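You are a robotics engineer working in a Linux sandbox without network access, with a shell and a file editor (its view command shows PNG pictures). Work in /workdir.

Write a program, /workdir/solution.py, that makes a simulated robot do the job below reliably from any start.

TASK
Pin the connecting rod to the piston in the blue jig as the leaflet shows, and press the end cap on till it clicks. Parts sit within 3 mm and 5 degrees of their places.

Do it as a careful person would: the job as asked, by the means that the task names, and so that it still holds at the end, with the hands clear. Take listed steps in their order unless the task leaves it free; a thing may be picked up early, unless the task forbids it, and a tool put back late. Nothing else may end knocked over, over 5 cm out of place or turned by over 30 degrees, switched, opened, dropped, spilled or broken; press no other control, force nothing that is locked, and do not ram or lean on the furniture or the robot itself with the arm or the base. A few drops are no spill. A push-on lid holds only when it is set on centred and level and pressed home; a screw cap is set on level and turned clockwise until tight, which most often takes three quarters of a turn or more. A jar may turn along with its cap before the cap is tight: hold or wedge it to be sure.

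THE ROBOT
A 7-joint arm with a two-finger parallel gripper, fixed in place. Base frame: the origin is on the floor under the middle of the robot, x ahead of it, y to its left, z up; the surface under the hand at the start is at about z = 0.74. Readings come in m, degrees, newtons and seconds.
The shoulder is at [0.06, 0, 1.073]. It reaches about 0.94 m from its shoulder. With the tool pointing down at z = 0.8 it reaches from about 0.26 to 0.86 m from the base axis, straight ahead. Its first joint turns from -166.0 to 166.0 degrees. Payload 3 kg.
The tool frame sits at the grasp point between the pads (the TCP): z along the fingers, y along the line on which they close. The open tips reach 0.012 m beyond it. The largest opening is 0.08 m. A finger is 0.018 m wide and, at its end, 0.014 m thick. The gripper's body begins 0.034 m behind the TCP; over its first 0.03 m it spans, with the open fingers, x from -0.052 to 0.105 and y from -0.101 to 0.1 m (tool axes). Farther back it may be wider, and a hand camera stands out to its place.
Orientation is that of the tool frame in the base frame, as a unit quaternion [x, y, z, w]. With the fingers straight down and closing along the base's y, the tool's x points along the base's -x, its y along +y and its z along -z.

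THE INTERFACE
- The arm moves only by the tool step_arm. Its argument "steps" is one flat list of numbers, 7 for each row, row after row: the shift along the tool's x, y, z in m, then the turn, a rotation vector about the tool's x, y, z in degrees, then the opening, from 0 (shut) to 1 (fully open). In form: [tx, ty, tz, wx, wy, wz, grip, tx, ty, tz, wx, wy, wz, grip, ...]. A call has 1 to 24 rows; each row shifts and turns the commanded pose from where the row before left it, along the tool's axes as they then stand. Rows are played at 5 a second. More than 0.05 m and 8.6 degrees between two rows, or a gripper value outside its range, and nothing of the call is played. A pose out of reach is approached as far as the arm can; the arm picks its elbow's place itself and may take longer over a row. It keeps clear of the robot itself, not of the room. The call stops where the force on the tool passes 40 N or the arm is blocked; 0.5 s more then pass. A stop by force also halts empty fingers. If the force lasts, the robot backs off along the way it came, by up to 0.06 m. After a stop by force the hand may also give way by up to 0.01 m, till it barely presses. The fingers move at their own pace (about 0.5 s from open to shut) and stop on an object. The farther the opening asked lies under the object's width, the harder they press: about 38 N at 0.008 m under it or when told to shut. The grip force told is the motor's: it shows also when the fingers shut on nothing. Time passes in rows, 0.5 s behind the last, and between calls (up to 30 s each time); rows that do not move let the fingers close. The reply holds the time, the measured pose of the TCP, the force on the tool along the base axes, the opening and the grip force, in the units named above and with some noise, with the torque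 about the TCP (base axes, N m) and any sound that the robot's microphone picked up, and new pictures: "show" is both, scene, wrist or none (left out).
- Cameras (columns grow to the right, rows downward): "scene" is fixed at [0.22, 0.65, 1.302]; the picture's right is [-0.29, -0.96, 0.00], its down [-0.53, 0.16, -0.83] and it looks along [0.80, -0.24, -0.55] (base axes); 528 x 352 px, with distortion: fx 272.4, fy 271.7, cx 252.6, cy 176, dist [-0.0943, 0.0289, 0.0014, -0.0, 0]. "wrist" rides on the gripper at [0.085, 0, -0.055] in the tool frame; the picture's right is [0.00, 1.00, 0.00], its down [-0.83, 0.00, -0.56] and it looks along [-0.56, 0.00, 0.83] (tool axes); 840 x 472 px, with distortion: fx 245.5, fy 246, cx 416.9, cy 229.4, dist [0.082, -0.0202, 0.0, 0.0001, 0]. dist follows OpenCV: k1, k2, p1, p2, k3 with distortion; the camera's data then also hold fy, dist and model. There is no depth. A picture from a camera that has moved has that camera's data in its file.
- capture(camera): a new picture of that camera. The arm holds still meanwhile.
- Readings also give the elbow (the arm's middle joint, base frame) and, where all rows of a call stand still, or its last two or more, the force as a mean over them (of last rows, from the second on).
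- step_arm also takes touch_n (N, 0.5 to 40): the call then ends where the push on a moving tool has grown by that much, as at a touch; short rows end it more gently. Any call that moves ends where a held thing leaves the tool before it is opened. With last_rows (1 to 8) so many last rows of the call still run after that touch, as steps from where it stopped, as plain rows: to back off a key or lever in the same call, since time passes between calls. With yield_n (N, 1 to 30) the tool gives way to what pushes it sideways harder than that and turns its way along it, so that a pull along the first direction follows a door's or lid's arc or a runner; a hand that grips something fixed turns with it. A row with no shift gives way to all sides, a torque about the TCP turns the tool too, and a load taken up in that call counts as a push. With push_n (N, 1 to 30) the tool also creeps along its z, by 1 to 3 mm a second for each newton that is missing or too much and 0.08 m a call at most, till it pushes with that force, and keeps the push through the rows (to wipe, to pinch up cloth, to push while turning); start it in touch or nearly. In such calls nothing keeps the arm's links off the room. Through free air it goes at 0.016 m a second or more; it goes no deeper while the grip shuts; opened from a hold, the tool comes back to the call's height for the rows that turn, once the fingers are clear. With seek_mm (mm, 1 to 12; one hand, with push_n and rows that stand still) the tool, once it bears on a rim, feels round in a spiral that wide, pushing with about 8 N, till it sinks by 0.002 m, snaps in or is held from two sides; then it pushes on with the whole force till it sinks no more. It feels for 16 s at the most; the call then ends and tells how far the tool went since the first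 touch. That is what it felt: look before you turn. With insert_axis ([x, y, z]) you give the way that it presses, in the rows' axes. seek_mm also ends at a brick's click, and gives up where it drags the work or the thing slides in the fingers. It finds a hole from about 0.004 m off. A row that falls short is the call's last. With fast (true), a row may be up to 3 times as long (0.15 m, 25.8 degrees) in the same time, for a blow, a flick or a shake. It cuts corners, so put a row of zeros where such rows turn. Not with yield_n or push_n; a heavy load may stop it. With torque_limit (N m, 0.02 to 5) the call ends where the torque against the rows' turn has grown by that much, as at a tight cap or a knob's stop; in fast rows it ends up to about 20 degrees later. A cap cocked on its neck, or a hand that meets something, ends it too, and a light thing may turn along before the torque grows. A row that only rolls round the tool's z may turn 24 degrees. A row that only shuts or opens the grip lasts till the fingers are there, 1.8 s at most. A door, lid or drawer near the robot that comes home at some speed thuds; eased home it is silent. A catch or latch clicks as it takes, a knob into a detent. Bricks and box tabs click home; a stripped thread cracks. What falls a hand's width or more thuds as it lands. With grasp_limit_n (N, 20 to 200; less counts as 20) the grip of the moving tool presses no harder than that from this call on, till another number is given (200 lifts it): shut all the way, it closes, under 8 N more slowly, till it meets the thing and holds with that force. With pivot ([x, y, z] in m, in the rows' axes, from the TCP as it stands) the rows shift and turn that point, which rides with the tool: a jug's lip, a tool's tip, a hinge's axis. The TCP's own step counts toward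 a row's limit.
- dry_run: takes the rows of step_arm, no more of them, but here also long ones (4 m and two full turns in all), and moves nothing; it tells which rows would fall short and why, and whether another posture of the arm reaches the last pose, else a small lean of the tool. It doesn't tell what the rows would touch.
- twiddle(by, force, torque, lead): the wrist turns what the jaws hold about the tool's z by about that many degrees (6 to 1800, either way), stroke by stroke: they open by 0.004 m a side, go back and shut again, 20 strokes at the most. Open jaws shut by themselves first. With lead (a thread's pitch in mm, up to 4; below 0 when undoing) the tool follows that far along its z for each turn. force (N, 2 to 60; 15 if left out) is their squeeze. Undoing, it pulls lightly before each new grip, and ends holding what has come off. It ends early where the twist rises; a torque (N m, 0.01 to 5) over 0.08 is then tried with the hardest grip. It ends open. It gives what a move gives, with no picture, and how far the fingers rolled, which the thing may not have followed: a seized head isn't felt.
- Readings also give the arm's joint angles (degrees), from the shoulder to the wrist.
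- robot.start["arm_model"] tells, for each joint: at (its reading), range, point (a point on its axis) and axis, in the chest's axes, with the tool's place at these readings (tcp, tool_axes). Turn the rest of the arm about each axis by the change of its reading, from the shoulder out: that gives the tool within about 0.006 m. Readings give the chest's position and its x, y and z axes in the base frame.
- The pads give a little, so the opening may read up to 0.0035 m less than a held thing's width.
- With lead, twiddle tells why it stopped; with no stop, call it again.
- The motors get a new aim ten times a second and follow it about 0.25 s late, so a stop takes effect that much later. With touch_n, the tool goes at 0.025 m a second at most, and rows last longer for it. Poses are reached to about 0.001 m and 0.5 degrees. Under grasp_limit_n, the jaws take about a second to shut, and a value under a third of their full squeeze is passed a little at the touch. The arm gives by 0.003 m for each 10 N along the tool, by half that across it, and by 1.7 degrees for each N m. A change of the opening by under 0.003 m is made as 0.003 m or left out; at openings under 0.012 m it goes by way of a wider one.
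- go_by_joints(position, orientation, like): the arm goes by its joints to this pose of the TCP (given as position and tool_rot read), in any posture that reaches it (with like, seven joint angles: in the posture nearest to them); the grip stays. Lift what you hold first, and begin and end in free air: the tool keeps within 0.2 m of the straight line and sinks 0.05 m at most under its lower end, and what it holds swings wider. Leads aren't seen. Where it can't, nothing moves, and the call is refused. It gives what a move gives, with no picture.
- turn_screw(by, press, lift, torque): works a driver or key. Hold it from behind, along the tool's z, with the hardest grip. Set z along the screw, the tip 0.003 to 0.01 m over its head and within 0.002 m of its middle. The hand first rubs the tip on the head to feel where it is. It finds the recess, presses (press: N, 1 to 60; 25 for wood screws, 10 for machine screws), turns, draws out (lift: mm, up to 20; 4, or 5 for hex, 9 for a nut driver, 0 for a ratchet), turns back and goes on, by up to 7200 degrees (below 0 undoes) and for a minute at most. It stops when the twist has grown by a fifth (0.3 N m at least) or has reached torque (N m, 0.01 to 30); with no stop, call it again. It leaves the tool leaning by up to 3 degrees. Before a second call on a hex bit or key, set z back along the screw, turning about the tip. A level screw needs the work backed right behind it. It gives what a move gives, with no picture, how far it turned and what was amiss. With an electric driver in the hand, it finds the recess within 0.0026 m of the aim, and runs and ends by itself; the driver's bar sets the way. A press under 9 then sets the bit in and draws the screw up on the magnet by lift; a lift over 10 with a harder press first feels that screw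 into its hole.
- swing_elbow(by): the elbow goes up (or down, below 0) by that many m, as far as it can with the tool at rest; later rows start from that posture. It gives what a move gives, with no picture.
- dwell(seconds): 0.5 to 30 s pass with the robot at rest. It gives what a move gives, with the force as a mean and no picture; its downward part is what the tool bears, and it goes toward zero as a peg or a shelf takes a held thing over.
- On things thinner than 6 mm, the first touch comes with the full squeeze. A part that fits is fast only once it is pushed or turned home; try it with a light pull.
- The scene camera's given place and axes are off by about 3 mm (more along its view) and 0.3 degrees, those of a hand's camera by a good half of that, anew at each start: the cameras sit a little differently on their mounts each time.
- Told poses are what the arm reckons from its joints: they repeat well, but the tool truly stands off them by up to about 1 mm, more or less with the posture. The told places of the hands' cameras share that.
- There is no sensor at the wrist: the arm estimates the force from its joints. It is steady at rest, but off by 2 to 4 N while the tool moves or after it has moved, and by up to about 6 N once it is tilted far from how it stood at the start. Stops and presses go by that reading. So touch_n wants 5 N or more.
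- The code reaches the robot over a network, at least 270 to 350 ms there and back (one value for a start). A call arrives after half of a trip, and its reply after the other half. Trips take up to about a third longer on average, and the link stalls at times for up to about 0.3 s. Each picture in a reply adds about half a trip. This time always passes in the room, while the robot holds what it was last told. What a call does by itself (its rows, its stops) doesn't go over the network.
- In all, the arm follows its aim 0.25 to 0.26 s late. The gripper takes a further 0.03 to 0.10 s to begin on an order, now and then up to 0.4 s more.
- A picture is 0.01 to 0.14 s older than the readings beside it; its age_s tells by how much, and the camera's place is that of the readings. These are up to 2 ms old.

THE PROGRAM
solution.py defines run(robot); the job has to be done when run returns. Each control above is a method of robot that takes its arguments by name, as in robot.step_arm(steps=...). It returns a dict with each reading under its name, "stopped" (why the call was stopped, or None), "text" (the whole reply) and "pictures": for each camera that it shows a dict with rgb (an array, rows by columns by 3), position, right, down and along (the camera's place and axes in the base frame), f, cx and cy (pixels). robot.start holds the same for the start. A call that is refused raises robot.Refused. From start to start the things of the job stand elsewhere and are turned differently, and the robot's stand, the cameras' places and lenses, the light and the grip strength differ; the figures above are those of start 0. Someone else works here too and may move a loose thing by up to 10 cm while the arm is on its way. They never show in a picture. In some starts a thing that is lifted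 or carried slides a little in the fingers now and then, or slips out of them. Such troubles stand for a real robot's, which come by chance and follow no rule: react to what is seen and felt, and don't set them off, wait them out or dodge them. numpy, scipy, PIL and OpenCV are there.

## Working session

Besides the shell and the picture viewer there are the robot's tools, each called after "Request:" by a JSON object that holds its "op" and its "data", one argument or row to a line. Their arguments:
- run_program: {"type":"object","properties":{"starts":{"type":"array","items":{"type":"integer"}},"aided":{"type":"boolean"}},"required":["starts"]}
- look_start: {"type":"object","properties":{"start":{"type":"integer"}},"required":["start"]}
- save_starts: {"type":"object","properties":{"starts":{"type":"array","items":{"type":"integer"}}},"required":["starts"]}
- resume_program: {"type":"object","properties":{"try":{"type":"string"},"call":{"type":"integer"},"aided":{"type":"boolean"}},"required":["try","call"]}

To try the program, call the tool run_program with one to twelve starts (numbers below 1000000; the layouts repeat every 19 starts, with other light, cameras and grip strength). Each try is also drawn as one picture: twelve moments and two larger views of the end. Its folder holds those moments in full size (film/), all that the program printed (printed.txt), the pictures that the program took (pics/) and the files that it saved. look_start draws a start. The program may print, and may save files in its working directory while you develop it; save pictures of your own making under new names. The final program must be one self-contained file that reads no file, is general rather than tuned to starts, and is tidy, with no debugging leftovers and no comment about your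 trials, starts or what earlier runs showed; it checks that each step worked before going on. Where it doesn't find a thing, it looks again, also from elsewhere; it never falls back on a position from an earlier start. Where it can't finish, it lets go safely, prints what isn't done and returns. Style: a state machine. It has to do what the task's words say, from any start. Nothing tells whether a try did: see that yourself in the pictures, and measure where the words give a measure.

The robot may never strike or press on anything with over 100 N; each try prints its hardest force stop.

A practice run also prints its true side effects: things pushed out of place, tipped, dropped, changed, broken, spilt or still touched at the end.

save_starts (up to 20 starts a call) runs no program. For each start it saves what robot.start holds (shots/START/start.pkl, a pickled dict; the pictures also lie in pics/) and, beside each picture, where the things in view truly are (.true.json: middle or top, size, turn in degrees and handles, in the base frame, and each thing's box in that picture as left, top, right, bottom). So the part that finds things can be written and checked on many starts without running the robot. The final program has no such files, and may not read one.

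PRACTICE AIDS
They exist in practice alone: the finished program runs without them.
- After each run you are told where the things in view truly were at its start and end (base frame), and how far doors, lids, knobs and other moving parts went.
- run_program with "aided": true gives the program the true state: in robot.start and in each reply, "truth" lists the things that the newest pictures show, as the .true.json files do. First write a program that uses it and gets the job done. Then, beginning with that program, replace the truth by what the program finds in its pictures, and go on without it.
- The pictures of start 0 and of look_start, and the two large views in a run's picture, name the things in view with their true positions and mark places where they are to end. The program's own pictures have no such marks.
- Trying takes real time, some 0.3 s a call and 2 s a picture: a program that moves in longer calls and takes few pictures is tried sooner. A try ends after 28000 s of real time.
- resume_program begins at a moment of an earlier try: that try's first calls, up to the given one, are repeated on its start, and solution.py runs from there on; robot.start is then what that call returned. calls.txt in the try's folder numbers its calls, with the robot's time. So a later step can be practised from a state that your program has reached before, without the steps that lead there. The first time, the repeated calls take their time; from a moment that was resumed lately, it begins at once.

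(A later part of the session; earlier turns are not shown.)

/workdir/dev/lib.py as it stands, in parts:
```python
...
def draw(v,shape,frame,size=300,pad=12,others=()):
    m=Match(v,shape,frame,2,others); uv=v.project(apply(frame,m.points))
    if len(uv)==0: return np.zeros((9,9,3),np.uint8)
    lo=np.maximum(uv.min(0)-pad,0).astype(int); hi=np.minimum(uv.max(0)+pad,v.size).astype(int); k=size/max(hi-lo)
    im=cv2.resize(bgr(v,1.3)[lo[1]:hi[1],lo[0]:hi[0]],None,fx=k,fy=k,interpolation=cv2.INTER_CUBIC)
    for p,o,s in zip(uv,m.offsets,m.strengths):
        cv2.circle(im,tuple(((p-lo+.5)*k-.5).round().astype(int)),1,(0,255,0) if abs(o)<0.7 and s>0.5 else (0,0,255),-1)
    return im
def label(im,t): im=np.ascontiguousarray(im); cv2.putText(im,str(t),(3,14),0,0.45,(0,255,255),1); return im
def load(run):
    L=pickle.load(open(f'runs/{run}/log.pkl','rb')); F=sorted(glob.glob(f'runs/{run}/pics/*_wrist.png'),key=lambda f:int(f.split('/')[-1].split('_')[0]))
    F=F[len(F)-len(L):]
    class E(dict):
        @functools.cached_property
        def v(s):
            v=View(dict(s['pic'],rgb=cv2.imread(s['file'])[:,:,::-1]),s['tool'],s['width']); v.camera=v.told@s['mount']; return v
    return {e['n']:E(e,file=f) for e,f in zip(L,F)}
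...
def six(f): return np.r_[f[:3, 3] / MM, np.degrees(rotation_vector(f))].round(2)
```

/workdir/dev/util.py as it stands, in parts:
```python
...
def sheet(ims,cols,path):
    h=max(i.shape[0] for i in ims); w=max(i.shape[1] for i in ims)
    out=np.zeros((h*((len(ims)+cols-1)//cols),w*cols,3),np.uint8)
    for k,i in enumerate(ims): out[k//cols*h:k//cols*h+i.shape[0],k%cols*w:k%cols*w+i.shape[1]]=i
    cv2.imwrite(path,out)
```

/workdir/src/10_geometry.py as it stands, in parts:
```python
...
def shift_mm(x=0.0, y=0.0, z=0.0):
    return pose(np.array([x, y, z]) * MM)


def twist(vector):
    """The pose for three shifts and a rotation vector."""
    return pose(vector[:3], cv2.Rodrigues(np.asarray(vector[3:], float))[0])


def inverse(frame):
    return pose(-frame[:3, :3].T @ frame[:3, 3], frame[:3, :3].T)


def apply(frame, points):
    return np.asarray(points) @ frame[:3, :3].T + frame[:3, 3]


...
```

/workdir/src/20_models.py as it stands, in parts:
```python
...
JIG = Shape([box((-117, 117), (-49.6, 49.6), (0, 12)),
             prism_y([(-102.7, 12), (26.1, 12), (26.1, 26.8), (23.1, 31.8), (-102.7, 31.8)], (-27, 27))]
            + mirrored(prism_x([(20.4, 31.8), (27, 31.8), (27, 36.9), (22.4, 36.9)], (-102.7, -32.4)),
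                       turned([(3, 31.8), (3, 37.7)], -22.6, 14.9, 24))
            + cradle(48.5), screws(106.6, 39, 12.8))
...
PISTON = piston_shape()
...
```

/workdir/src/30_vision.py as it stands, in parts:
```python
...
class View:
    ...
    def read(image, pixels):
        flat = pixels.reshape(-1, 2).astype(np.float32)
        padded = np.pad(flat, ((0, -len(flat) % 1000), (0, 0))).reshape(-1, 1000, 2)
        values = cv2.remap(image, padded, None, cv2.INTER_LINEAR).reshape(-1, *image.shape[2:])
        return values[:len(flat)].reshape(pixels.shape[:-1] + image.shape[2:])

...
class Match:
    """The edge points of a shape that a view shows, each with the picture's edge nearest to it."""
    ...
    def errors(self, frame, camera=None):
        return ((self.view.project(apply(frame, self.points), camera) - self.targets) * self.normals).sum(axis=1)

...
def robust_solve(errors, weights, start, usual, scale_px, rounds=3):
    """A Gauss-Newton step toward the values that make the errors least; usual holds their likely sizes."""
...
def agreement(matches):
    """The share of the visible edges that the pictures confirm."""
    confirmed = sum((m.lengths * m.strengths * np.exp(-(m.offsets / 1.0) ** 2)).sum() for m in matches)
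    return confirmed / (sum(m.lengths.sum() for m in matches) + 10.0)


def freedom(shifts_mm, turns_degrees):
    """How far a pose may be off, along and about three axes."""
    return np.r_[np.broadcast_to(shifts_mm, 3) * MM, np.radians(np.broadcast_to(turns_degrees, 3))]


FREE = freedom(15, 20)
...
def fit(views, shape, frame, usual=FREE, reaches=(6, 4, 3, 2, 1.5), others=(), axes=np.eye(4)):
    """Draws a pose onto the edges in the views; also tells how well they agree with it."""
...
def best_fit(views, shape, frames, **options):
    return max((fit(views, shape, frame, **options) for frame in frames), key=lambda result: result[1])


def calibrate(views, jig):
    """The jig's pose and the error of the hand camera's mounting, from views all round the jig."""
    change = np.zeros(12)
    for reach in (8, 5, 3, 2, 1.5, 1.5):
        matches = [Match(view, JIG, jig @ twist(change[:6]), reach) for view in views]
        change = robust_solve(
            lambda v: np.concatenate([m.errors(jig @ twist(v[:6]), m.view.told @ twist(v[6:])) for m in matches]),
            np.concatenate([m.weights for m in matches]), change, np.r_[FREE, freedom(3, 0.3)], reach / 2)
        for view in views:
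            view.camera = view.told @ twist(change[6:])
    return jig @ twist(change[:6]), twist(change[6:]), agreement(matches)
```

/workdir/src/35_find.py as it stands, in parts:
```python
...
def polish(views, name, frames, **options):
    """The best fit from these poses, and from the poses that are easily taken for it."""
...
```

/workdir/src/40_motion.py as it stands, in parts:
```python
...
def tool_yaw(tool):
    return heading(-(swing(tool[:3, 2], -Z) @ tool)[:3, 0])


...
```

View /workdir/pics/a.png

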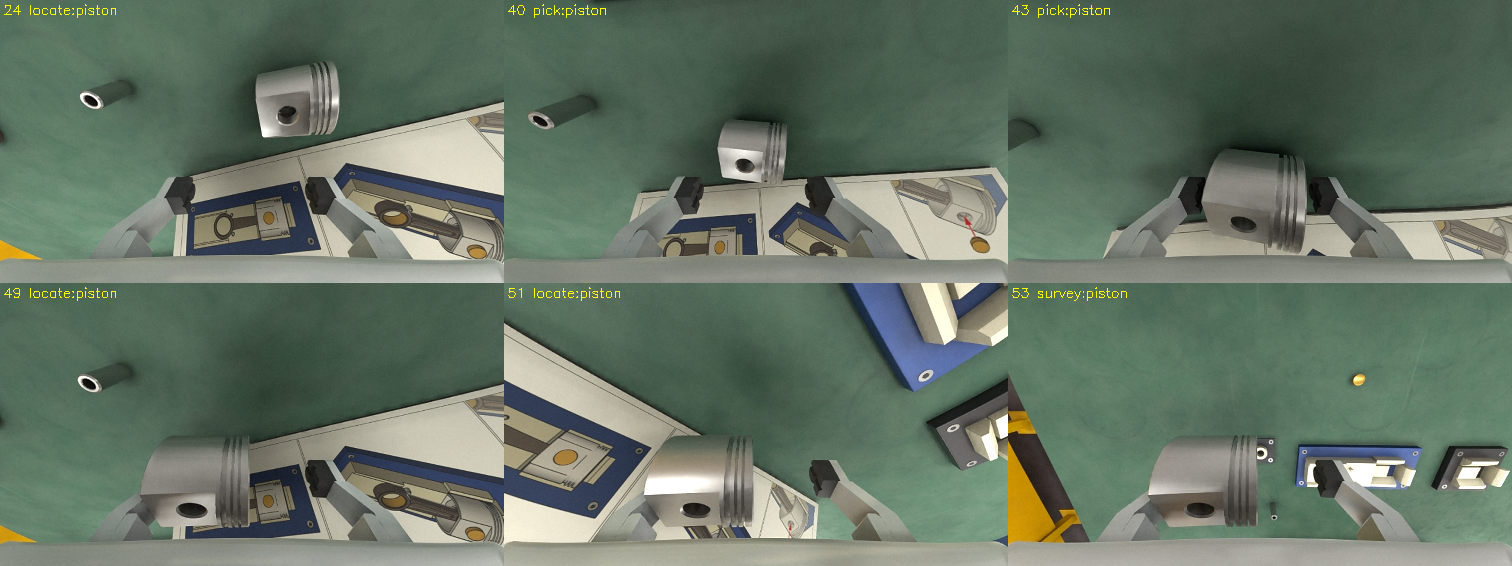

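```bash
cd /workdir && cat > dev/x.py <<'E'
exec(open('dev/lib.py').read())
L=load('013_start9'); ims=[]
for n,e in L.items():
    if e['state'].startswith(('pick','find_circ','locate')) and not e['load'] and 'piston' in e['places'] and n<64 or n in (127,135,143,146):
        p=e['places']['piston']; f,q=fit([e.v],PISTON,p,freedom((1.5,1.5,0.3),1)); f2,q2=fit([e.v],PISTON,p,freedom(3,3),(10,6,4,3,2,1.5))
        print(n,e['state'],round(tool_yaw(e['tool'])),round(q,2),(f-p)[:3,3]*1e3,round(q2,2),(f2-p)[:3,3]*1e3, (apply(f2,PISTON.middle)-e['truth']['piston']['centre'])*1e3)
        if e['state'].startswith('pick'): ims.append(label(draw(e.v,PISTON,f,300),n))
print('jig per view')
jig=L[24]['places']['jig']
for n,e in L.items():
    if n<=22:
        v=e.v; v.camera=v.told@L[24]['mount']; f,q=fit([v],JIG,jig,freedom(3,1)); print(n,round(tool_yaw(e['tool'])),round(q,2),six(inverse(jig)@f))
sheet(ims,4,'pics/a.png')
E
python dev/x.py
```

```text
24 locate:piston 18 0.8 [ 0.7954 -1.2642 -0.3468] 0.8 [ 0.8188 -1.2297 -0.4724] [-1.7507 -2.1174 -0.9669]
26 locate:piston 18 0.73 [ 0.7921 -1.2274 -0.292 ] 0.73 [ 0.8348 -1.3097 -0.4982] [-1.7296 -2.1971 -0.9797]
28 find_circlip:piston 97 0.3 [-0.7053  0.4157  0.0679] 0.29 [-0.3193  0.9377 -0.4104] [-1.9811 -1.2396 -1.3543]
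30 find_circlip:piston 176 0.37 [ 0.512   0.4362 -0.0061] 0.48 [1.8145 0.8319 0.9103] [ 0.0538 -1.3177 -0.1013]
32 find_circlip:piston -142 0.53 [-0.4927  1.3775  0.6867] 0.53 [-0.4189  1.5804  0.6974] [-2.1503 -0.5822 -0.3211]
35 find_circlip:piston -40 0.24 [-0.3745  0.1982  0.0257] 0.34 [-0.8084  0.8546 -1.2927] [-2.4447 -1.3613 -2.4284]
40 pick:piston 68 0.76 [ 2.4916 -0.3148  0.1458] 0.76 [ 2.4847 -0.3581  0.2467] [ 0.7224 -2.5134 -0.8056]
42 locate:piston 17 0.79 [-0.0204 -0.0243 -0.0034] 0.79 [-0.0193 -0.0234 -0.0058] [-1.7748 -2.1612 -0.9368]
44 locate:piston 18 0.73 [-0.3189 -0.0654  0.0043] 0.73 [-0.3283 -0.0771  0.0108] [-2.0821 -2.2124 -0.9031]
49 pick:piston 68 0.75 [ 2.6732 -0.0752  0.1728] 0.75 [ 2.6532 -0.1285  0.2988] [ 0.8186 -2.3258 -0.7836]
51 locate:piston 18 0.81 [-0.0768 -0.0734 -0.0501] 0.81 [-0.0763 -0.0656 -0.0685] [-1.9033 -2.2454 -1.028 ]
53 locate:piston 18 0.73 [-0.1015 -0.1847 -0.0307] 0.73 [-0.0987 -0.1934 -0.0857] [-1.9209 -2.3726 -1.0313]
58 pick:piston 67 0.75 [ 2.2838 -0.3317  0.1557] 0.75 [ 2.2702 -0.418   0.3293] [ 0.341  -2.7234 -0.7567]
61 pick:piston 67 0.37 [-0.1423  0.2969 -0.106 ] 0.57 [ 2.0032  2.2765 -2.605 ] [ 0.1691 -0.0206 -3.4403]
127 pick:piston 125 0.31 [-0.6786 -0.3178 -0.1457] 0.38 [-1.5638 -0.0203 -0.6865] [-1.9946 -2.9623 -1.4429]
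135 pick:piston 124 0.16 [ 0.0464  0.2089 -0.0124] 0.62 [2.9554 2.5504 1.4219] [ 2.5636 -0.4555  0.4314]
143 pick:piston 125 0.39 [-0.3612  0.549  -0.2897] 0.44 [-0.3328  1.4142 -0.8543] [-0.666  -1.3317 -2.0502]
146 pick:piston 125 0.46 [-1.2201 -0.6515 -0.2542] 0.49 [-1.3184 -0.5004 -0.2837] [-1.6289 -3.3924 -1.4808]
jig per view
2 0 0.86 [ 0.05  0.05 -0.38  0.16 -0.21  0.1 ]
4 0 0.91 [-0.22  0.29  0.41  0.11  0.01 -0.03]
6 0 0.85 [-0.25  0.06  0.01 -0.13 -0.19  0.1 ]
8 0 0.83 [-0.25  0.33  0.17  0.29 -0.   -0.  ]
10 0 0.92 [ 0.11  0.07  0.2   0.24 -0.    0.  ]
12 0 0.91 [ 0.14  0.05 -0.78 -0.01 -0.01  0.02]
14 0 0.89 [-0.04  0.03  0.08  0.1   0.1   0.05]
16 -85 0.64 [-0.09 -0.02 -0.25 -0.25  0.02 -0.04]
18 0 0.86 [ 0.31 -0.7  -1.    0.22 -0.11  0.15]
20 0 0.89 [ 0.18 -0.08  0.43 -0.28 -0.03  0.  ]
22 90 0.42 [ 0.51  0.02 -0.37 -0.16  0.15  0.07]
```

View /workdir/pics/a.png

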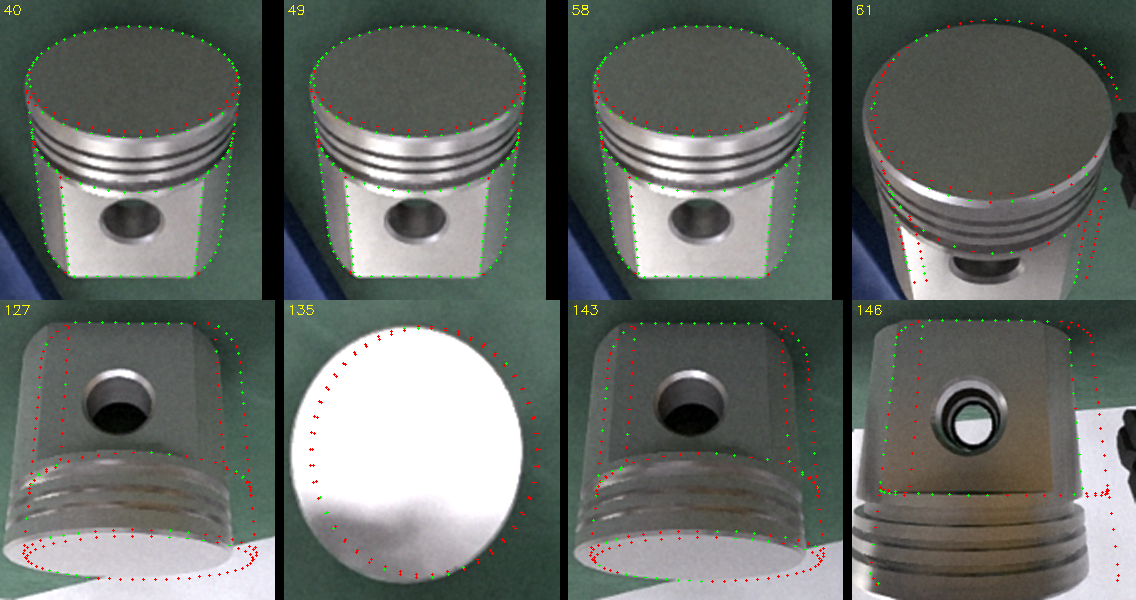

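```bash
cd /workdir && python - <<'E'
s=open('src/30_vision.py').read()
a=s.index("    change = np.zeros(12)")
s=s[:a]+'''    starts = [jig @ shift_mm(x, y) for x in (-6, 0, 6) for y in (-6, 0, 6)]
    seen = [best_fit([view], JIG, starts, usual=freedom(4, 0.3))[0] for view in views]
    change = np.zeros(12)
    for reach, scale in ((2, 10), (2, 3), (2, 1), (1.5, 0.75)):
        matches = [Match(view, JIG, place, reach) for view, place in zip(views, seen)]
        change = robust_solve(
            lambda v: np.concatenate([m.errors(jig @ twist(v[:6]), m.view.told @ twist(v[6:])) for m in matches]),
            np.concatenate([m.weights for m in matches]), change, np.r_[FREE, freedom(3, 0.3)], scale)
        for view in views:
            view.camera = view.told @ twist(change[6:])
        seen = [jig @ twist(change[:6])] * len(views)
    return seen[0], twist(change[6:]), agreement(matches)


'''
open('src/30_vision.py','w').write(s)
E
cat > dev/x.py <<'E'
exec(open('dev/lib.py').read())
for run in ('013_start9','013_start15','013_start7','011_start4','009_start6'):
    L=load(run); jig=L[4]['places']['jig']; V=[e.v for n,e in L.items() if 2<n<=22]
    t=time.time(); j,m,q=calibrate(V,jig); print(run,six(j),six(m),round(q,2),'old',six(L[24]['mount']),round(time.time()-t,1))
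    print('   ',[round(float(agreement([Match(v,JIG,j,2)])),2) for v in V])
    for n,e in L.items():
        if e['state'].startswith(('pick:piston','find_circ','locate:piston')) and not e['load'] and n<45:
            e.v.camera=e.v.told@m
            p=e['places']['piston']; f2,q2=polish([e.v],'piston',[p@shift_mm(x,y) for x in (-3,0,3) for y in (-3,0,3)],usual=freedom(3,3))
            print('     ',n,e['state'],round(tool_yaw(e['tool'])),round(q2,2),((apply(f2,PISTON.middle)-e['truth']['piston']['centre'])*1e3).round(1))
E
python dev/x.py
```

```text
013_start9 [634.73 182.69 739.86  -0.09  -0.24  90.  ] [ 0.73  2.37  0.59 -0.14  0.1  -0.16] 0.86 old [-1.45  0.3   0.38 -0.03  0.09 -0.17] 2.1
    [0.9, 0.83, 0.81, 0.91, 0.86, 0.88, 0.84, 0.83, 0.87, 0.82]
      24 locate:piston 18 0.8 [-0.5  0.6  0.1]
      26 locate:piston 18 0.74 [-0.5  0.6  0.1]
      28 find_circlip:piston 97 0.71 [-0.6  0.7  0.1]
      30 find_circlip:piston 176 0.6 [-0.5  0.7  0.4]
      32 find_circlip:piston -142 0.82 [-0.6  0.7  0.3]
      35 find_circlip:piston -40 0.57 [-0.4  0.6  0.1]
      40 pick:piston 68 0.81 [-0.4  0.5  0.2]
      42 locate:piston 17 0.71 [-0.6  0.3 -0.1]
      44 locate:piston 18 0.74 [-0.8  0.5  0.1]
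013_start15 [684.32  81.47 739.86  -0.     0.06  89.94] [ 0.01 -1.    1.46  0.1   0.14 -0.11] 0.85 old [ 0.01 -0.98  1.46  0.1   0.14 -0.11] 2.1
    [0.89, 0.81, 0.86, 0.87, 0.89, 0.83, 0.87, 0.8, 0.84, 0.82]
      24 locate:piston 34 0.59 [-0.2 -0.4  0.2]
      26 locate:piston 34 0.81 [-0.6 -0.5  0.1]
      29 find_circlip:piston 179 0.66 [-0.4 -0.7  0.1]
      32 find_circlip:piston -72 0.63 [-0.2 -0.3  0.2]
      34 find_circlip:piston 0 0.78 [-0.4 -0.3  0.3]
      36 find_circlip:piston 72 0.67 [-0.5 -0.4  0.1]
      40 pick:piston 0 0.72 [ 0.7 -0.1 -0.5]
      43 pick:piston 0 0.75 [-0.7 -0.1  0.3]
013_start7 [634.96 182.24 740.15  -0.11  -0.15  90.01] [-0.05  1.61 -4.16  0.12  0.02  0.03] 0.86 old [-0.06  1.62 -4.16  0.12  0.02  0.03] 2.2
    [0.89, 0.82, 0.8, 0.89, 0.93, 0.82, 0.85, 0.85, 0.9, 0.83]
      24 locate:piston -18 0.72 [ 0.1 -0.4  0.8]
      26 locate:piston 42 0.66 [ 0.1 -0.5  0.5]
      29 find_circlip:piston -95 0.73 [ 0.  -0.3  0.7]
      31 find_circlip:piston 3 0.68 [-0.1 -0.3  0.7]
      33 find_circlip:piston 83 0.81 [ 0.  -0.5  0.7]
      35 find_circlip:piston 155 0.64 [-0.1 -0.5  0.8]
      40 pick:piston -6 0.64 [ 0.1 -0.2  0.9]
      43 pick:piston -6 0.66 [ 0.5 -0.4  0.4]
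011_start4 [584.4   32.76 739.53  -0.04  -0.09  90.  ] [ 0.89  0.83  0.71  0.13 -0.02 -0.05] 0.84 old [ 0.89  0.83  0.71  0.13 -0.02 -0.05] 2.1
    [0.89, 0.81, 0.81, 0.87, 0.85, 0.86, 0.82, 0.86, 0.82, 0.82]
      24 locate:piston 27 0.69 [-1.2 -0.2 -0.2]
      26 locate:piston 27 0.73 [-1.1  0.2 -0.3]
      28 find_circlip:piston 59 0.71 [-1.2 -0.3 -0. ]
      30 find_circlip:piston 168 0.58 [-0.8 -0.4 -0.2]
      33 find_circlip:piston -89 0.82 [-0.4  0.1  0.1]
      35 find_circlip:piston -47 0.61 [-0.7  0.1  0.1]
      38 pick:piston 61 0.81 [-0.8 -0.3  0.3]
      41 pick:piston 61 0.83 [-1.   0.   0.1]
009_start6 [585.23  81.46 739.56  -0.09  -0.23  89.95] [-0.63  1.6  -0.47 -0.1   0.26  0.21] 0.88 old [-0.63  1.6  -0.47 -0.1   0.26  0.21] 2.1
    [0.91, 0.85, 0.86, 0.88, 0.91, 0.91, 0.87, 0.84, 0.9, 0.86]
      24 locate:piston 13 0.81 [ 0.2 -0.7  0.2]
      26 locate:piston 13 0.81 [ 0.3 -0.8 -0.1]
      28 find_circlip:piston 71 0.68 [ 0.2 -1.   0.2]
      30 find_circlip:piston 112 0.6 [ 0.4 -1.1  0.1]
      32 find_circlip:piston -176 0.85 [ 0.6 -0.9  0.1]
      35 find_circlip:piston -103 0.68 [ 0.5 -0.6 -0. ]
      39 pick:piston -176 0.79 [ 1.  -0.8  0.2]
```

```bash
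cd /workdir && ls -la . src dev && cat build.sh && wc -l src/*.py && cat src/10_geometry.py src/20_models.py
```

```text
.:
total 112
drwxr-xr-x  9 agent agent  4096 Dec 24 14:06 .
drwxr-xr-x 22 root  root   4096 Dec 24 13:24 ..
drwxr-xr-x  2 agent agent  4096 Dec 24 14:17 __pycache__
-rwxr-xr-x  1 agent agent   287 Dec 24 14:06 build.sh
drwxr-xr-x  2 agent agent  4096 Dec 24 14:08 dev
drwxr-xr-x  2 agent agent  4096 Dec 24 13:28 pics
drwxr-xr-x 26 agent agent  4096 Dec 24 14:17 runs
drwxr-xr-x 21 agent agent  4096 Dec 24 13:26 shots
-rw-r--r--  1 agent agent 72487 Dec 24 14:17 solution.py
drwxr-xr-x  2 agent agent  4096 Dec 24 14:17 src
drwxr-xr-x  3 agent agent  4096 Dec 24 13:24 start0

dev:
total 76
drwxr-xr-x 2 agent agent 4096 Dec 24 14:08 .
drwxr-xr-x 9 agent agent 4096 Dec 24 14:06 ..
-rw-r--r-- 1 agent agent 2739 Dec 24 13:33 ba.py
-rw-r--r-- 1 agent agent 1669 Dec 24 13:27 base.py
-rw-r--r-- 1 agent agent 4588 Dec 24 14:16 debug.py
-rw-r--r-- 1 agent agent 4888 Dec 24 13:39 dims.py
-rw-r--r-- 1 agent agent 3831 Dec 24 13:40 dims2.py
-rw-r--r-- 1 agent agent 1515 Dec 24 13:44 dims3.py
-rw-r--r-- 1 agent agent  493 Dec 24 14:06 extra_circlip.py
-rw-r--r-- 1 agent agent  700 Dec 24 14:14 extra_fine.py
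-rw-r--r-- 1 agent agent 2079 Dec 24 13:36 fixt.py
-rw-r--r-- 1 agent agent 3462 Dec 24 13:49 gather_job.py
-rw-r--r-- 1 agent agent 1356 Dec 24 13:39 jig.pkl
-rw-r--r-- 1 agent agent 2058 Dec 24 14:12 lib.py
-rw-r--r-- 1 agent agent 1557 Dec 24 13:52 t.py
-rw-r--r-- 1 agent agent 1899 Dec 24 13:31 util.py
-rw-r--r-- 1 agent agent  856 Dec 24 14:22 x.py

src:
total 84
drwxr-xr-x 2 agent agent  4096 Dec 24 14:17 .
drwxr-xr-x 9 agent agent  4096 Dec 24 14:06 ..
-rw-r--r-- 1 agent agent  6850 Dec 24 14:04 10_geometry.py
-rw-r--r-- 1 agent agent  3629 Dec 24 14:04 20_models.py
-rw-r--r-- 1 agent agent 10606 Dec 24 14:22 30_vision.py
-rw-r--r-- 1 agent agent 12207 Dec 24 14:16 35_find.py
-rw-r--r-- 1 agent agent 12917 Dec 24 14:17 40_motion.py
-rw-r--r-- 1 agent agent  9134 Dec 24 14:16 45_plan.py
-rw-r--r-- 1 agent agent 12265 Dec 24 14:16 50_job.py
#!/bin/bash
# build.sh -> final ; build.sh dev [extra] -> with hooks
cd /workdir
cat src/[1-5]*.py > solution.py
if [ "$1" = dev ]; then
  { echo; echo "EXTRA = r'''"; [ -n "$2" ] && cat dev/extra_$2.py; echo "'''"; cat dev/debug.py; } >> solution.py
fi
python -m py_compile solution.py
  187 src/10_geometry.py
   71 src/20_models.py
  197 src/30_vision.py
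  231 src/35_find.py
  285 src/40_motion.py
  182 src/45_plan.py
  287 src/50_job.py
 1440 total
"""Pins a connecting rod to a piston in the blue jig and presses the end cap on.

The job runs as a state machine (class Job). Things are found by colour in the hand camera's
pictures and measured by fitting their edges; every move is checked against a model of the bench.
Lengths are in metres unless a name says mm. A pose is a 4 x 4 matrix in the base frame.
"""
import collections
import functools
import itertools

import cv2
import numpy as np
from scipy.spatial import ConvexHull
from scipy.spatial.transform import Rotation

MM = 1e-3
X, Y, Z = np.eye(3)


# ---------------------------------------------------------------- geometry

def pose(position=(0, 0, 0), rotation=None):
    result = np.eye(4)
    result[:3, 3] = position
    if rotation is not None:
        result[:3, :3] = rotation
    return result


def turn(axis, degrees):
    return pose(rotation=cv2.Rodrigues(np.radians(degrees) * np.asarray(axis, float))[0])


def shift_mm(x=0.0, y=0.0, z=0.0):
    return pose(np.array([x, y, z]) * MM)


def twist(vector):
    """The pose for three shifts and a rotation vector."""
    return pose(vector[:3], cv2.Rodrigues(np.asarray(vector[3:], float))[0])


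def inverse(frame):
    return pose(-frame[:3, :3].T @ frame[:3, 3], frame[:3, :3].T)


def apply(frame, points):
    return np.asarray(points) @ frame[:3, :3].T + frame[:3, 3]


def moved(frame, shift):
    return pose(frame[:3, 3] + shift, frame[:3, :3])


def unit(vectors):
    return vectors / np.maximum(np.linalg.norm(vectors, axis=-1, keepdims=True), 1e-12)


def heading(vector):
    return np.degrees(np.arctan2(vector[1], vector[0]))


def wrap(degrees, middle=0.0):
    return (degrees - middle + 180.0) % 360.0 - 180.0 + middle


def angle_between(a, b):
    return np.degrees(np.arccos(np.clip(unit(a) @ unit(b), -1, 1)))


def rotation_vector(frame):
    return Rotation.from_matrix(frame[:3, :3]).as_rotvec()


def swing(source, target):
    """The shortest turn that takes one direction to another."""
    return turn(unit(np.cross(source, target) + 1e-9 * X), angle_between(source, target))


def gap(a, b):
    return float(np.linalg.norm(a[:3, 3] - b[:3, 3]))


def turn_gap(a, b):
    return float(np.degrees(np.linalg.norm(rotation_vector(inverse(a) @ b))))


def raised(frame, mm):
    return moved(frame, mm * MM * Z)


class Shape:
    """A rigid thing as convex pieces, with points along the edges that a picture can show."""

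    def __init__(self, pieces_mm, rings_mm=(), spacing_mm=3.0):
        self.hulls = [ConvexHull(np.asarray(piece, float) * MM) for piece in pieces_mm]
        self.planes = [np.unique(hull.equations.round(7), axis=0) for hull in self.hulls]
        self.corners = [hull.points[hull.vertices] for hull in self.hulls]
        self.vertices = np.vstack(self.corners)
        rows = [row for hull in self.hulls for row in self._hull_edges(hull, spacing_mm * MM)]
        rows += [row for ring in rings_mm for row in self._ring_edges(*ring, spacing_mm)]
        rows = np.array(rows)
        rows = rows[self.distance(rows[:, :3]) > -0.4 * MM]
        self.points, self.tangents, self.normals_a, self.normals_b = np.split(rows[:, :12], 4, axis=1)
        self.sharp, self.lengths = rows[:, 12] > 0, rows[:, 13]
        self.low, self.high = self.vertices.min(axis=0), self.vertices.max(axis=0)
        self.middle = (self.low + self.high) / 2
        probes = np.vstack([self.vertices, self.points])
        self.probes = probes[np.unique((probes / (2.5 * MM)).round(), axis=0, return_index=True)[1]]

    @staticmethod
    def _hull_edges(hull, spacing):
        for face, neighbours in enumerate(hull.neighbors):
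            for opposite, other in enumerate(neighbours):
                a, b = hull.equations[face, :3], hull.equations[other, :3]
                if other < face or a @ b > 0.9999:
                    continue
                start, end = hull.points[np.delete(hull.simplices[face], opposite)]
                length = np.linalg.norm(end - start)
                count = max(1, round(length / spacing))
                for part in (np.arange(count) + 0.5) / count:
                    yield np.r_[start + part * (end - start), unit(end - start), a, b, a @ b < 0.9, length / count]

    @staticmethod
    def _ring_edges(centre, radius, normal, spacing):
        u = np.roll(np.abs(normal), 1)
        v = np.cross(normal, u)
        count = max(24, round(2 * np.pi * radius / spacing))
        for angle in np.arange(count) * 2 * np.pi / count:
            point = np.add(centre, radius * (np.cos(angle) * u + np.sin(angle) * v))
            tangent = np.cos(angle) * v - np.sin(angle) * u
            yield np.r_[point * MM, tangent, normal, normal, 1, 2 * np.pi * radius * MM / count]

    def distance(self, points):
        """Signed distance of points to the shape; never too large outside it."""
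        return np.min([(points @ planes[:, :3].T + planes[:, 3]).max(axis=1) for planes in self.planes], axis=0)

    def nearest(self, points, far=0.03):
        points = points[np.all((points > self.low - far) & (points < self.high + far), axis=1)]
        return min(far, self.distance(points).min()) if len(points) else far

    def hides(self, points, eye, grow=-0.25 * MM):
        """Which points the shape hides from the eye, all in the shape's frame."""
        hidden = np.zeros(len(points), bool)
        for planes in self.planes:
            here = points @ planes[:, :3].T + planes[:, 3] - grow
            there = planes[:, :3] @ eye + planes[:, 3] - grow
            with np.errstate(divide='ignore', invalid='ignore'):
                crossing = here / (here - there)
            enters = np.where(here > 0, np.where(there > 0, np.inf, crossing), 0).max(axis=1)
            leaves = np.where((here <= 0) & (there > 0), crossing, 1).min(axis=1)
            hidden |= enters < leaves
        return hidden

    def facing(self, eye):
        """Which edge points show as a crease or an outline from the eye."""
        sight = eye - self.points
        a, b = (sight * self.normals_a).sum(axis=-1) > 0, (sight * self.normals_b).sum(axis=-1) > 0
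        return np.where(self.sharp, a | b, a ^ b)


def box(xs, ys, zs):
    return list(itertools.product(xs, ys, zs))


def prism_y(profile_xz, ys):
    return [(x, y, z) for x, z in profile_xz for y in ys]


def prism_x(profile_yz, xs):
    return [(x, y, z) for y, z in profile_yz for x in xs]


def circle(radius, sides=48):
    angles = np.arange(sides) * 2 * np.pi / sides
    return radius * np.c_[np.cos(angles), np.sin(angles)]


def turned(profile_rz, x=0.0, y=0.0, sides=48):
    """A body of revolution about an upright axis."""
    return [(x + u, y + v, z) for radius, z in profile_rz for u, v in circle(radius, sides)]


def mirrored(*pieces):
    return [np.array(piece) * (1, side, 1) for piece in pieces for side in (1, -1)]


# ---------------------------------------------------------------- the things, in mm

def cradle(x):
    """The cream blocks that take a piston whose bore stands at x."""
    pieces = [box((-21, 12.4), (-13, 13), (12, 19)),
              prism_y([(30.6, 12), (42.1, 12), (42.1, 37.2), (35.1, 37.2), (30.6, 31.2)], (-18, 18))]
    pieces += mirrored(prism_x([(14, 12), (31, 12), (31, 26.5), (25, 26.5), (14, 15.2)], (-21, 29.1)))
    return [np.add(piece, (x, 0, 0)) for piece in pieces]


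def screws(x, y, z, radius=5):
    return [((sx * x, sy * y, z), radius, Z) for sx in (1, -1) for sy in (1, -1)]


def piston_shape():
    """Origin where bore and axis cross, x to the crown, z to the side without the circlip."""
    crown = np.array(turned([(27, 13.6), (27, 29), (26.2, 30)]))[:, [2, 0, 1]]
    angles = np.linspace(-1, 1, 17) * np.arcsin(21.1 / 27)
    skirt = prism_x([(side * 27 * np.cos(a), 27 * np.sin(a)) for a in angles for side in (1, -1)], (-22, 14.1))
    return Shape([crown, skirt], [((0, 0, side * 20.85), 7.3, side * Z) for side in (1, -1)])


def rod_shape():
    """Origin in the big end, x to the small end."""
    shank = box((16,), (-8.8, 8.8), (-5, 5)) + box((80,), (-5.6, 5.6), (-5, 5))
    eyes = [((x, 0, side * 8), radius, side * Z) for x, radius in ((0, 14.3), (88, 7.2)) for side in (1, -1)]
    return Shape([turned([(19.8, -8), (19.8, 8)]), turned([(11.3, -8), (11.3, 8)], 88, sides=32), shank], eyes)


@functools.lru_cache(None)
def finger_pieces(opening_mm):
    half = opening_mm / 2
    pad = box((-9, 9), (half, half + 14), (-7, 12))
    stem = box((-9, 9), (half + 6, half + 16), (-7,)) + box((-10.5, 10.5), (half + 14, half + 27), (-36, -27))
    return mirrored(pad, stem, box((-12, 12), (half + 6, half + 27), (-36, -24)))


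@functools.lru_cache(None)
def gripper_outline(opening_mm):
    """What the hand camera sees of the gripper, in the tool frame."""
    return Shape(finger_pieces(opening_mm) + [box((-52, 24), (-130, 130), (-70, -34))], spacing_mm=10)


@functools.lru_cache(None)
def gripper_shape(opening_mm):
    """Fingers, body, camera, camera stalk and wrist, in the tool frame."""
    return Shape(finger_pieces(opening_mm) + [
        box((-53, 33), (-104, 104), (-135, -33)),
        prism_y([(70, -62), (97, -44), (113, -70), (87, -88)], (-26, 26)),
        prism_y([(30, -84), (30, -102), (85, -64), (90, -82)], (-8, 8)),
        turned([(60, -290), (60, -135)], sides=12)], spacing_mm=8)


JIG = Shape([box((-117, 117), (-49.6, 49.6), (0, 12)),
             prism_y([(-102.7, 12), (26.1, 12), (26.1, 26.8), (23.1, 31.8), (-102.7, 31.8)], (-27, 27))]
            + mirrored(prism_x([(20.4, 31.8), (27, 31.8), (27, 36.9), (22.4, 36.9)], (-102.7, -32.4)),
                       turned([(3, 31.8), (3, 37.7)], -22.6, 14.9, 24))
            + cradle(48.5), screws(106.6, 39, 12.8))
NEST = Shape([box((-50, 50), (-50, 50), (0, 12))] + cradle(-10), screws(40, 39.5, 12.8))
SOCKET = Shape([box((-29.5, 29.5), (-29.5, 29.5), (0, 4)), turned([(14, 4), (14, 16)], sides=24)],
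               screws(22, 22, 4.8))
LEAFLET = Shape([prism_y([(0, 0), (134, 264), (140, 264), (190, 0)], (-211, 211))], spacing_mm=10)
PISTON = piston_shape()
ROD = rod_shape()
PIN = Shape([turned([(6, -17.75), (7, -16.75), (7, 16.75), (6, 17.75)], sides=32)],
            [((0, 0, side * 17.75), 3.7, side * Z) for side in (1, -1)], spacing_mm=2)
CAP = Shape([turned([(9.5, 0), (9.5, 4.2)], sides=32), turned([(7.2, -5), (7.2, 0)], sides=32)], spacing_mm=2)
SHAPES = {'jig': JIG, 'nest': NEST, 'socket': SOCKET, 'leaflet': LEAFLET,
          'piston': PISTON, 'rod': ROD, 'pin': PIN, 'cap': CAP}
```

```bash
cd /workdir && cat src/30_vision.py
```

```text
# ---------------------------------------------------------------- pictures

GAMMA = 2.2


def ramp(values, low, high):
    return np.clip((values - low) / (high - low), 0, 1)


class View:
    """One picture, its camera and the gripper as it stood."""

    def __init__(self, picture, tool=None, opening=0.0):
        u, _, vt = np.linalg.svd(np.c_[picture['right'], picture['down'], picture['along']])
        self.told = pose(picture['position'], u @ vt)
        self.camera = self.told
        self.tool, self.opening = tool, opening
        self.focal = np.array([picture['f'], picture.get('fy', picture['f'])])
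        self.centre = np.array([picture['cx'], picture['cy']])
        self.lens = np.array(picture.get('dist', np.zeros(5)), float)
        self.rgb = np.asarray(picture['rgb'], np.float32)
        self.size = np.array(self.rgb.shape[1::-1])
        self.tones = ((self.rgb + 0.3 * np.median(self.rgb)) / 255) ** GAMMA
        self.open = np.ones(self.rgb.shape[:2], np.float32)
        if tool is not None:
            self.open *= 1 - self.cover(gripper_outline(round(opening / MM)), tool, 5)

    @property
    def eye(self):
        return self.camera[:3, 3]

    def project(self, points, camera=None):
        """Pixels of points in the base frame; those outside the lens's field go off the picture."""
        camera = self.camera if camera is None else camera
        local = (points - camera[:3, 3]) @ camera[:3, :3]
        depth = np.maximum(local[..., 2], 1e-4)
        x, y = local[..., 0] / depth, local[..., 1] / depth
        r = x * x + y * y
        k1, k2, p1, p2, k3 = self.lens
        gain = np.where(r < 3.8, 1 + r * (k1 + r * (k2 + r * k3)), 1.0)
        bent = np.stack([x * gain + 2 * p1 * x * y + p2 * (r + 2 * x * x),
                         y * gain + p1 * (r + 2 * y * y) + 2 * p2 * x * y], axis=-1)
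        return np.clip(bent * self.focal + self.centre, -3000, 3000)

    @staticmethod
    def read(image, pixels):
        flat = pixels.reshape(-1, 2).astype(np.float32)
        padded = np.pad(flat, ((0, -len(flat) % 1000), (0, 0))).reshape(-1, 1000, 2)
        values = cv2.remap(image, padded, None, cv2.INTER_LINEAR).reshape(-1, *image.shape[2:])
        return values[:len(flat)].reshape(pixels.shape[:-1] + image.shape[2:])

    def colours(self):
        """Per pixel, how far it is of each colour. The green of the bench serves as the white balance."""
        red, green, blue = np.log(cv2.GaussianBlur(self.rgb, (0, 0), 0.7) + 6).transpose(2, 0, 1)
        bench = (green - red > 0.12) & (green - blue > 0.03) & (self.open > 0)
        bench |= bench.sum() < 500
        warm, yellow, light = (tone - np.median(tone[bench]) for tone in (red - green, green - blue, green))
        is_blue = ramp(-yellow, 0.25, 0.4) * ramp(-warm, -0.25, -0.12)
        is_brass = ramp(yellow, 0.22, 0.42) * ramp(warm, 0.2, 0.3)
        foreign = ramp(warm, 0.09, 0.19)
        return np.dstack([(1 - foreign) * ramp(yellow, -0.3, -0.18), is_blue, is_brass,
                          ramp(warm, 0.24, 0.33) * ramp(-light, -0.6, -0.3) * (1 - is_brass),
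                          foreign * (1 - is_brass) * (1 - is_blue), ramp(light, 0.1, 0.5)]).astype(np.float32)

    @functools.lru_cache(16)
    def edge_maps(self, spread_px):
        """Nearness to an edge, for each of eight directions across it."""
        tones = cv2.GaussianBlur(self.tones, (0, 0), 0.8)
        level = GAMMA * cv2.GaussianBlur(tones, (0, 0), 2).mean(axis=2)
        dx, dy = (cv2.Sobel(tones, cv2.CV_32F, *order) / (8 * level[..., None]) for order in ((1, 0), (0, 1)))
        xx, xy, yy = (dx * dx).sum(axis=2), (dx * dy).sum(axis=2), (dy * dy).sum(axis=2)
        strength, direction = ramp(np.sqrt(xx + yy), 0.015, 0.06), np.arctan2(2 * xy, xx - yy)
        return np.array([cv2.GaussianBlur(np.float32(strength * ramp(np.cos(direction - k * np.pi / 4), 0.4, 0.85)),
                                          (0, 0), spread_px) for k in range(8)]) * max(1.0, 0.6 * spread_px)

    def cover(self, shape, frame, grow_px=0):
        """The mask of a shape's outline in the picture."""
        mask = np.zeros(self.rgb.shape[:2], np.uint8)
        for hull in shape.hulls:
            corners = apply(frame, hull.points[hull.simplices])
            steps = np.linspace(0, 1, 8 if len(corners) < 40 else 1, endpoint=False)[:, None, None, None]
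            points = (corners + steps * (np.roll(corners, 1, axis=1) - corners)).reshape(-1, 3)
            points = points[(points - self.eye) @ self.camera[:3, 2] > 5 * MM]
            if len(points) > 2:
                cv2.fillConvexPoly(mask, cv2.convexHull(self.project(points).round().astype(np.int32)), 1)
        return cv2.dilate(mask, np.ones((2 * grow_px + 1,) * 2, np.uint8)).astype(np.float32)


class Match:
    """The edge points of a shape that a view shows, each with the picture's edge nearest to it."""

    def __init__(self, view, shape, frame, reach_px, others=()):
        eye = apply(inverse(frame), view.eye)
        index = np.flatnonzero(shape.facing(eye))
        self.expected = shape.lengths[index].sum()
        index = index[~shape.hides(shape.points[index], eye)]
        points = apply(frame, shape.points[index])
        pixels = view.project(points)
        keep = (view.read(view.open, pixels) > 0.99) & np.all((pixels > 5) & (pixels < view.size - 6), axis=1)
        for other, place in others:
            back = inverse(place)
            keep[keep] = ~other.hides(apply(back, points[keep]), apply(back, view.eye))
        index, points, pixels = index[keep], points[keep], pixels[keep]
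        along = view.project(points + 0.1 * MM * shape.tangents[index] @ frame[:3, :3].T) - pixels
        self.view, self.points = view, shape.points[index]
        self.lengths = np.linalg.norm(along, axis=1) * shape.lengths[index] / (0.1 * MM)
        along = unit(along)
        self.normals = along[:, ::-1] * (1, -1)
        self.offsets, self.strengths = self._search(view, pixels, along, reach_px)
        self.targets = pixels + self.offsets[:, None] * self.normals

    def _search(self, view, pixels, along, reach_px):
        if not len(pixels):
            return np.zeros(0), np.zeros(0)
        step = 0.5
        offsets = np.arange(-reach_px - 3 * step, reach_px + 3.5 * step, step)
        line = pixels[:, None] + offsets[:, None] * self.normals[:, None]
        profile = sum(view.read(view.tones, line + side * along[:, None]) for side in (-1.2, 0, 1.2)) / 3
        slope = np.linalg.norm(profile[:, 4:] + profile[:, 3:-1] - profile[:, 1:-3] - profile[:, :-4], axis=2) / 3
        slope /= GAMMA * np.linalg.norm(profile, axis=2).mean(axis=1, keepdims=True) / np.sqrt(3) + 1e-6
        before, middle, after, offsets = slope[:, :-2], slope[:, 1:-1], slope[:, 2:], offsets[3:-3]
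        merit = np.minimum(middle, 0.1 + 0.2 * middle) * np.exp(-(offsets / reach_px) ** 2)
        merit *= (middle >= before) & (middle > after)
        pick = np.arange(len(pixels)), merit.argmax(axis=1)
        a, b, c = before[pick], middle[pick], after[pick]
        fine = np.clip(0.5 * (a - c) / np.minimum(a - 2 * b + c, -1e-6), -0.5, 0.5)
        return offsets[pick[1]] + step * fine, np.clip((b - 0.012) / 0.04, 0, 1) * (merit[pick] > 0)

    def errors(self, frame, camera=None):
        return ((self.view.project(apply(frame, self.points), camera) - self.targets) * self.normals).sum(axis=1)

    @property
    def weights(self):
        return self.strengths * np.minimum(self.lengths, 6.0) / 6.0


def robust_solve(errors, weights, start, usual, scale_px, rounds=3):
    """A Gauss-Newton step toward the values that make the errors least; usual holds their likely sizes."""
    now = errors(start)
    slopes = np.array([(errors(start + 1e-5 * axis) - now) / 1e-5 for axis in np.eye(len(start))]).T * usual
    change = np.zeros(len(start))
    for _ in range(rounds):
        trust = weights / (1 + ((now + slopes @ change) / scale_px) ** 2) ** 2
        change = -np.linalg.solve(slopes.T * trust @ slopes + np.eye(len(start)) * scale_px ** 2,
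                                  slopes.T @ (trust * now) + scale_px ** 2 * start / usual)
    return start + change * usual


def agreement(matches):
    """The share of the visible edges that the pictures confirm."""
    confirmed = sum((m.lengths * m.strengths * np.exp(-(m.offsets / 1.0) ** 2)).sum() for m in matches)
    return confirmed / (sum(m.lengths.sum() for m in matches) + 10.0)


def freedom(shifts_mm, turns_degrees):
    """How far a pose may be off, along and about three axes."""
    return np.r_[np.broadcast_to(shifts_mm, 3) * MM, np.radians(np.broadcast_to(turns_degrees, 3))]


FREE = freedom(15, 20)
RESTING = freedom((15, 15, 0.1), (0.01, 0.01, 20))
NUDGED = freedom(1, 0.3)


def fit(views, shape, frame, usual=FREE, reaches=(6, 4, 3, 2, 1.5), others=(), axes=np.eye(4)):
    """Draws a pose onto the edges in the views; also tells how well they agree with it."""
    pivot = pose(frame[:3, 3], axes[:3, :3])
    relative, change = inverse(pivot) @ frame, np.zeros(6)
    for reach in reaches:
        matches = [Match(view, shape, frame, reach, others) for view in views]
        change = robust_solve(lambda v: np.concatenate([m.errors(pivot @ twist(v) @ relative) for m in matches]),
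                              np.concatenate([m.weights for m in matches]), change, usual, reach / 2)
        frame = pivot @ twist(change) @ relative
    return frame, agreement([Match(view, shape, frame, 2.0, others) for view in views])


def best_fit(views, shape, frames, **options):
    return max((fit(views, shape, frame, **options) for frame in frames), key=lambda result: result[1])


def calibrate(views, jig):
    """The jig's pose and the error of the hand camera's mounting, from views all round the jig."""
    starts = [jig @ shift_mm(x, y) for x in (-6, 0, 6) for y in (-6, 0, 6)]
    seen = [best_fit([view], JIG, starts, usual=freedom(4, 0.3))[0] for view in views]
    change = np.zeros(12)
    for reach, scale in ((2, 10), (2, 3), (2, 1), (1.5, 0.75)):
        matches = [Match(view, JIG, place, reach) for view, place in zip(views, seen)]
        change = robust_solve(
            lambda v: np.concatenate([m.errors(jig @ twist(v[:6]), m.view.told @ twist(v[6:])) for m in matches]),
            np.concatenate([m.weights for m in matches]), change, np.r_[FREE, freedom(3, 0.3)], scale)
        for view in views:
            view.camera = view.told @ twist(change[6:])
        seen = [jig @ twist(change[:6])] * len(views)
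    return seen[0], twist(change[6:]), agreement(matches)
```

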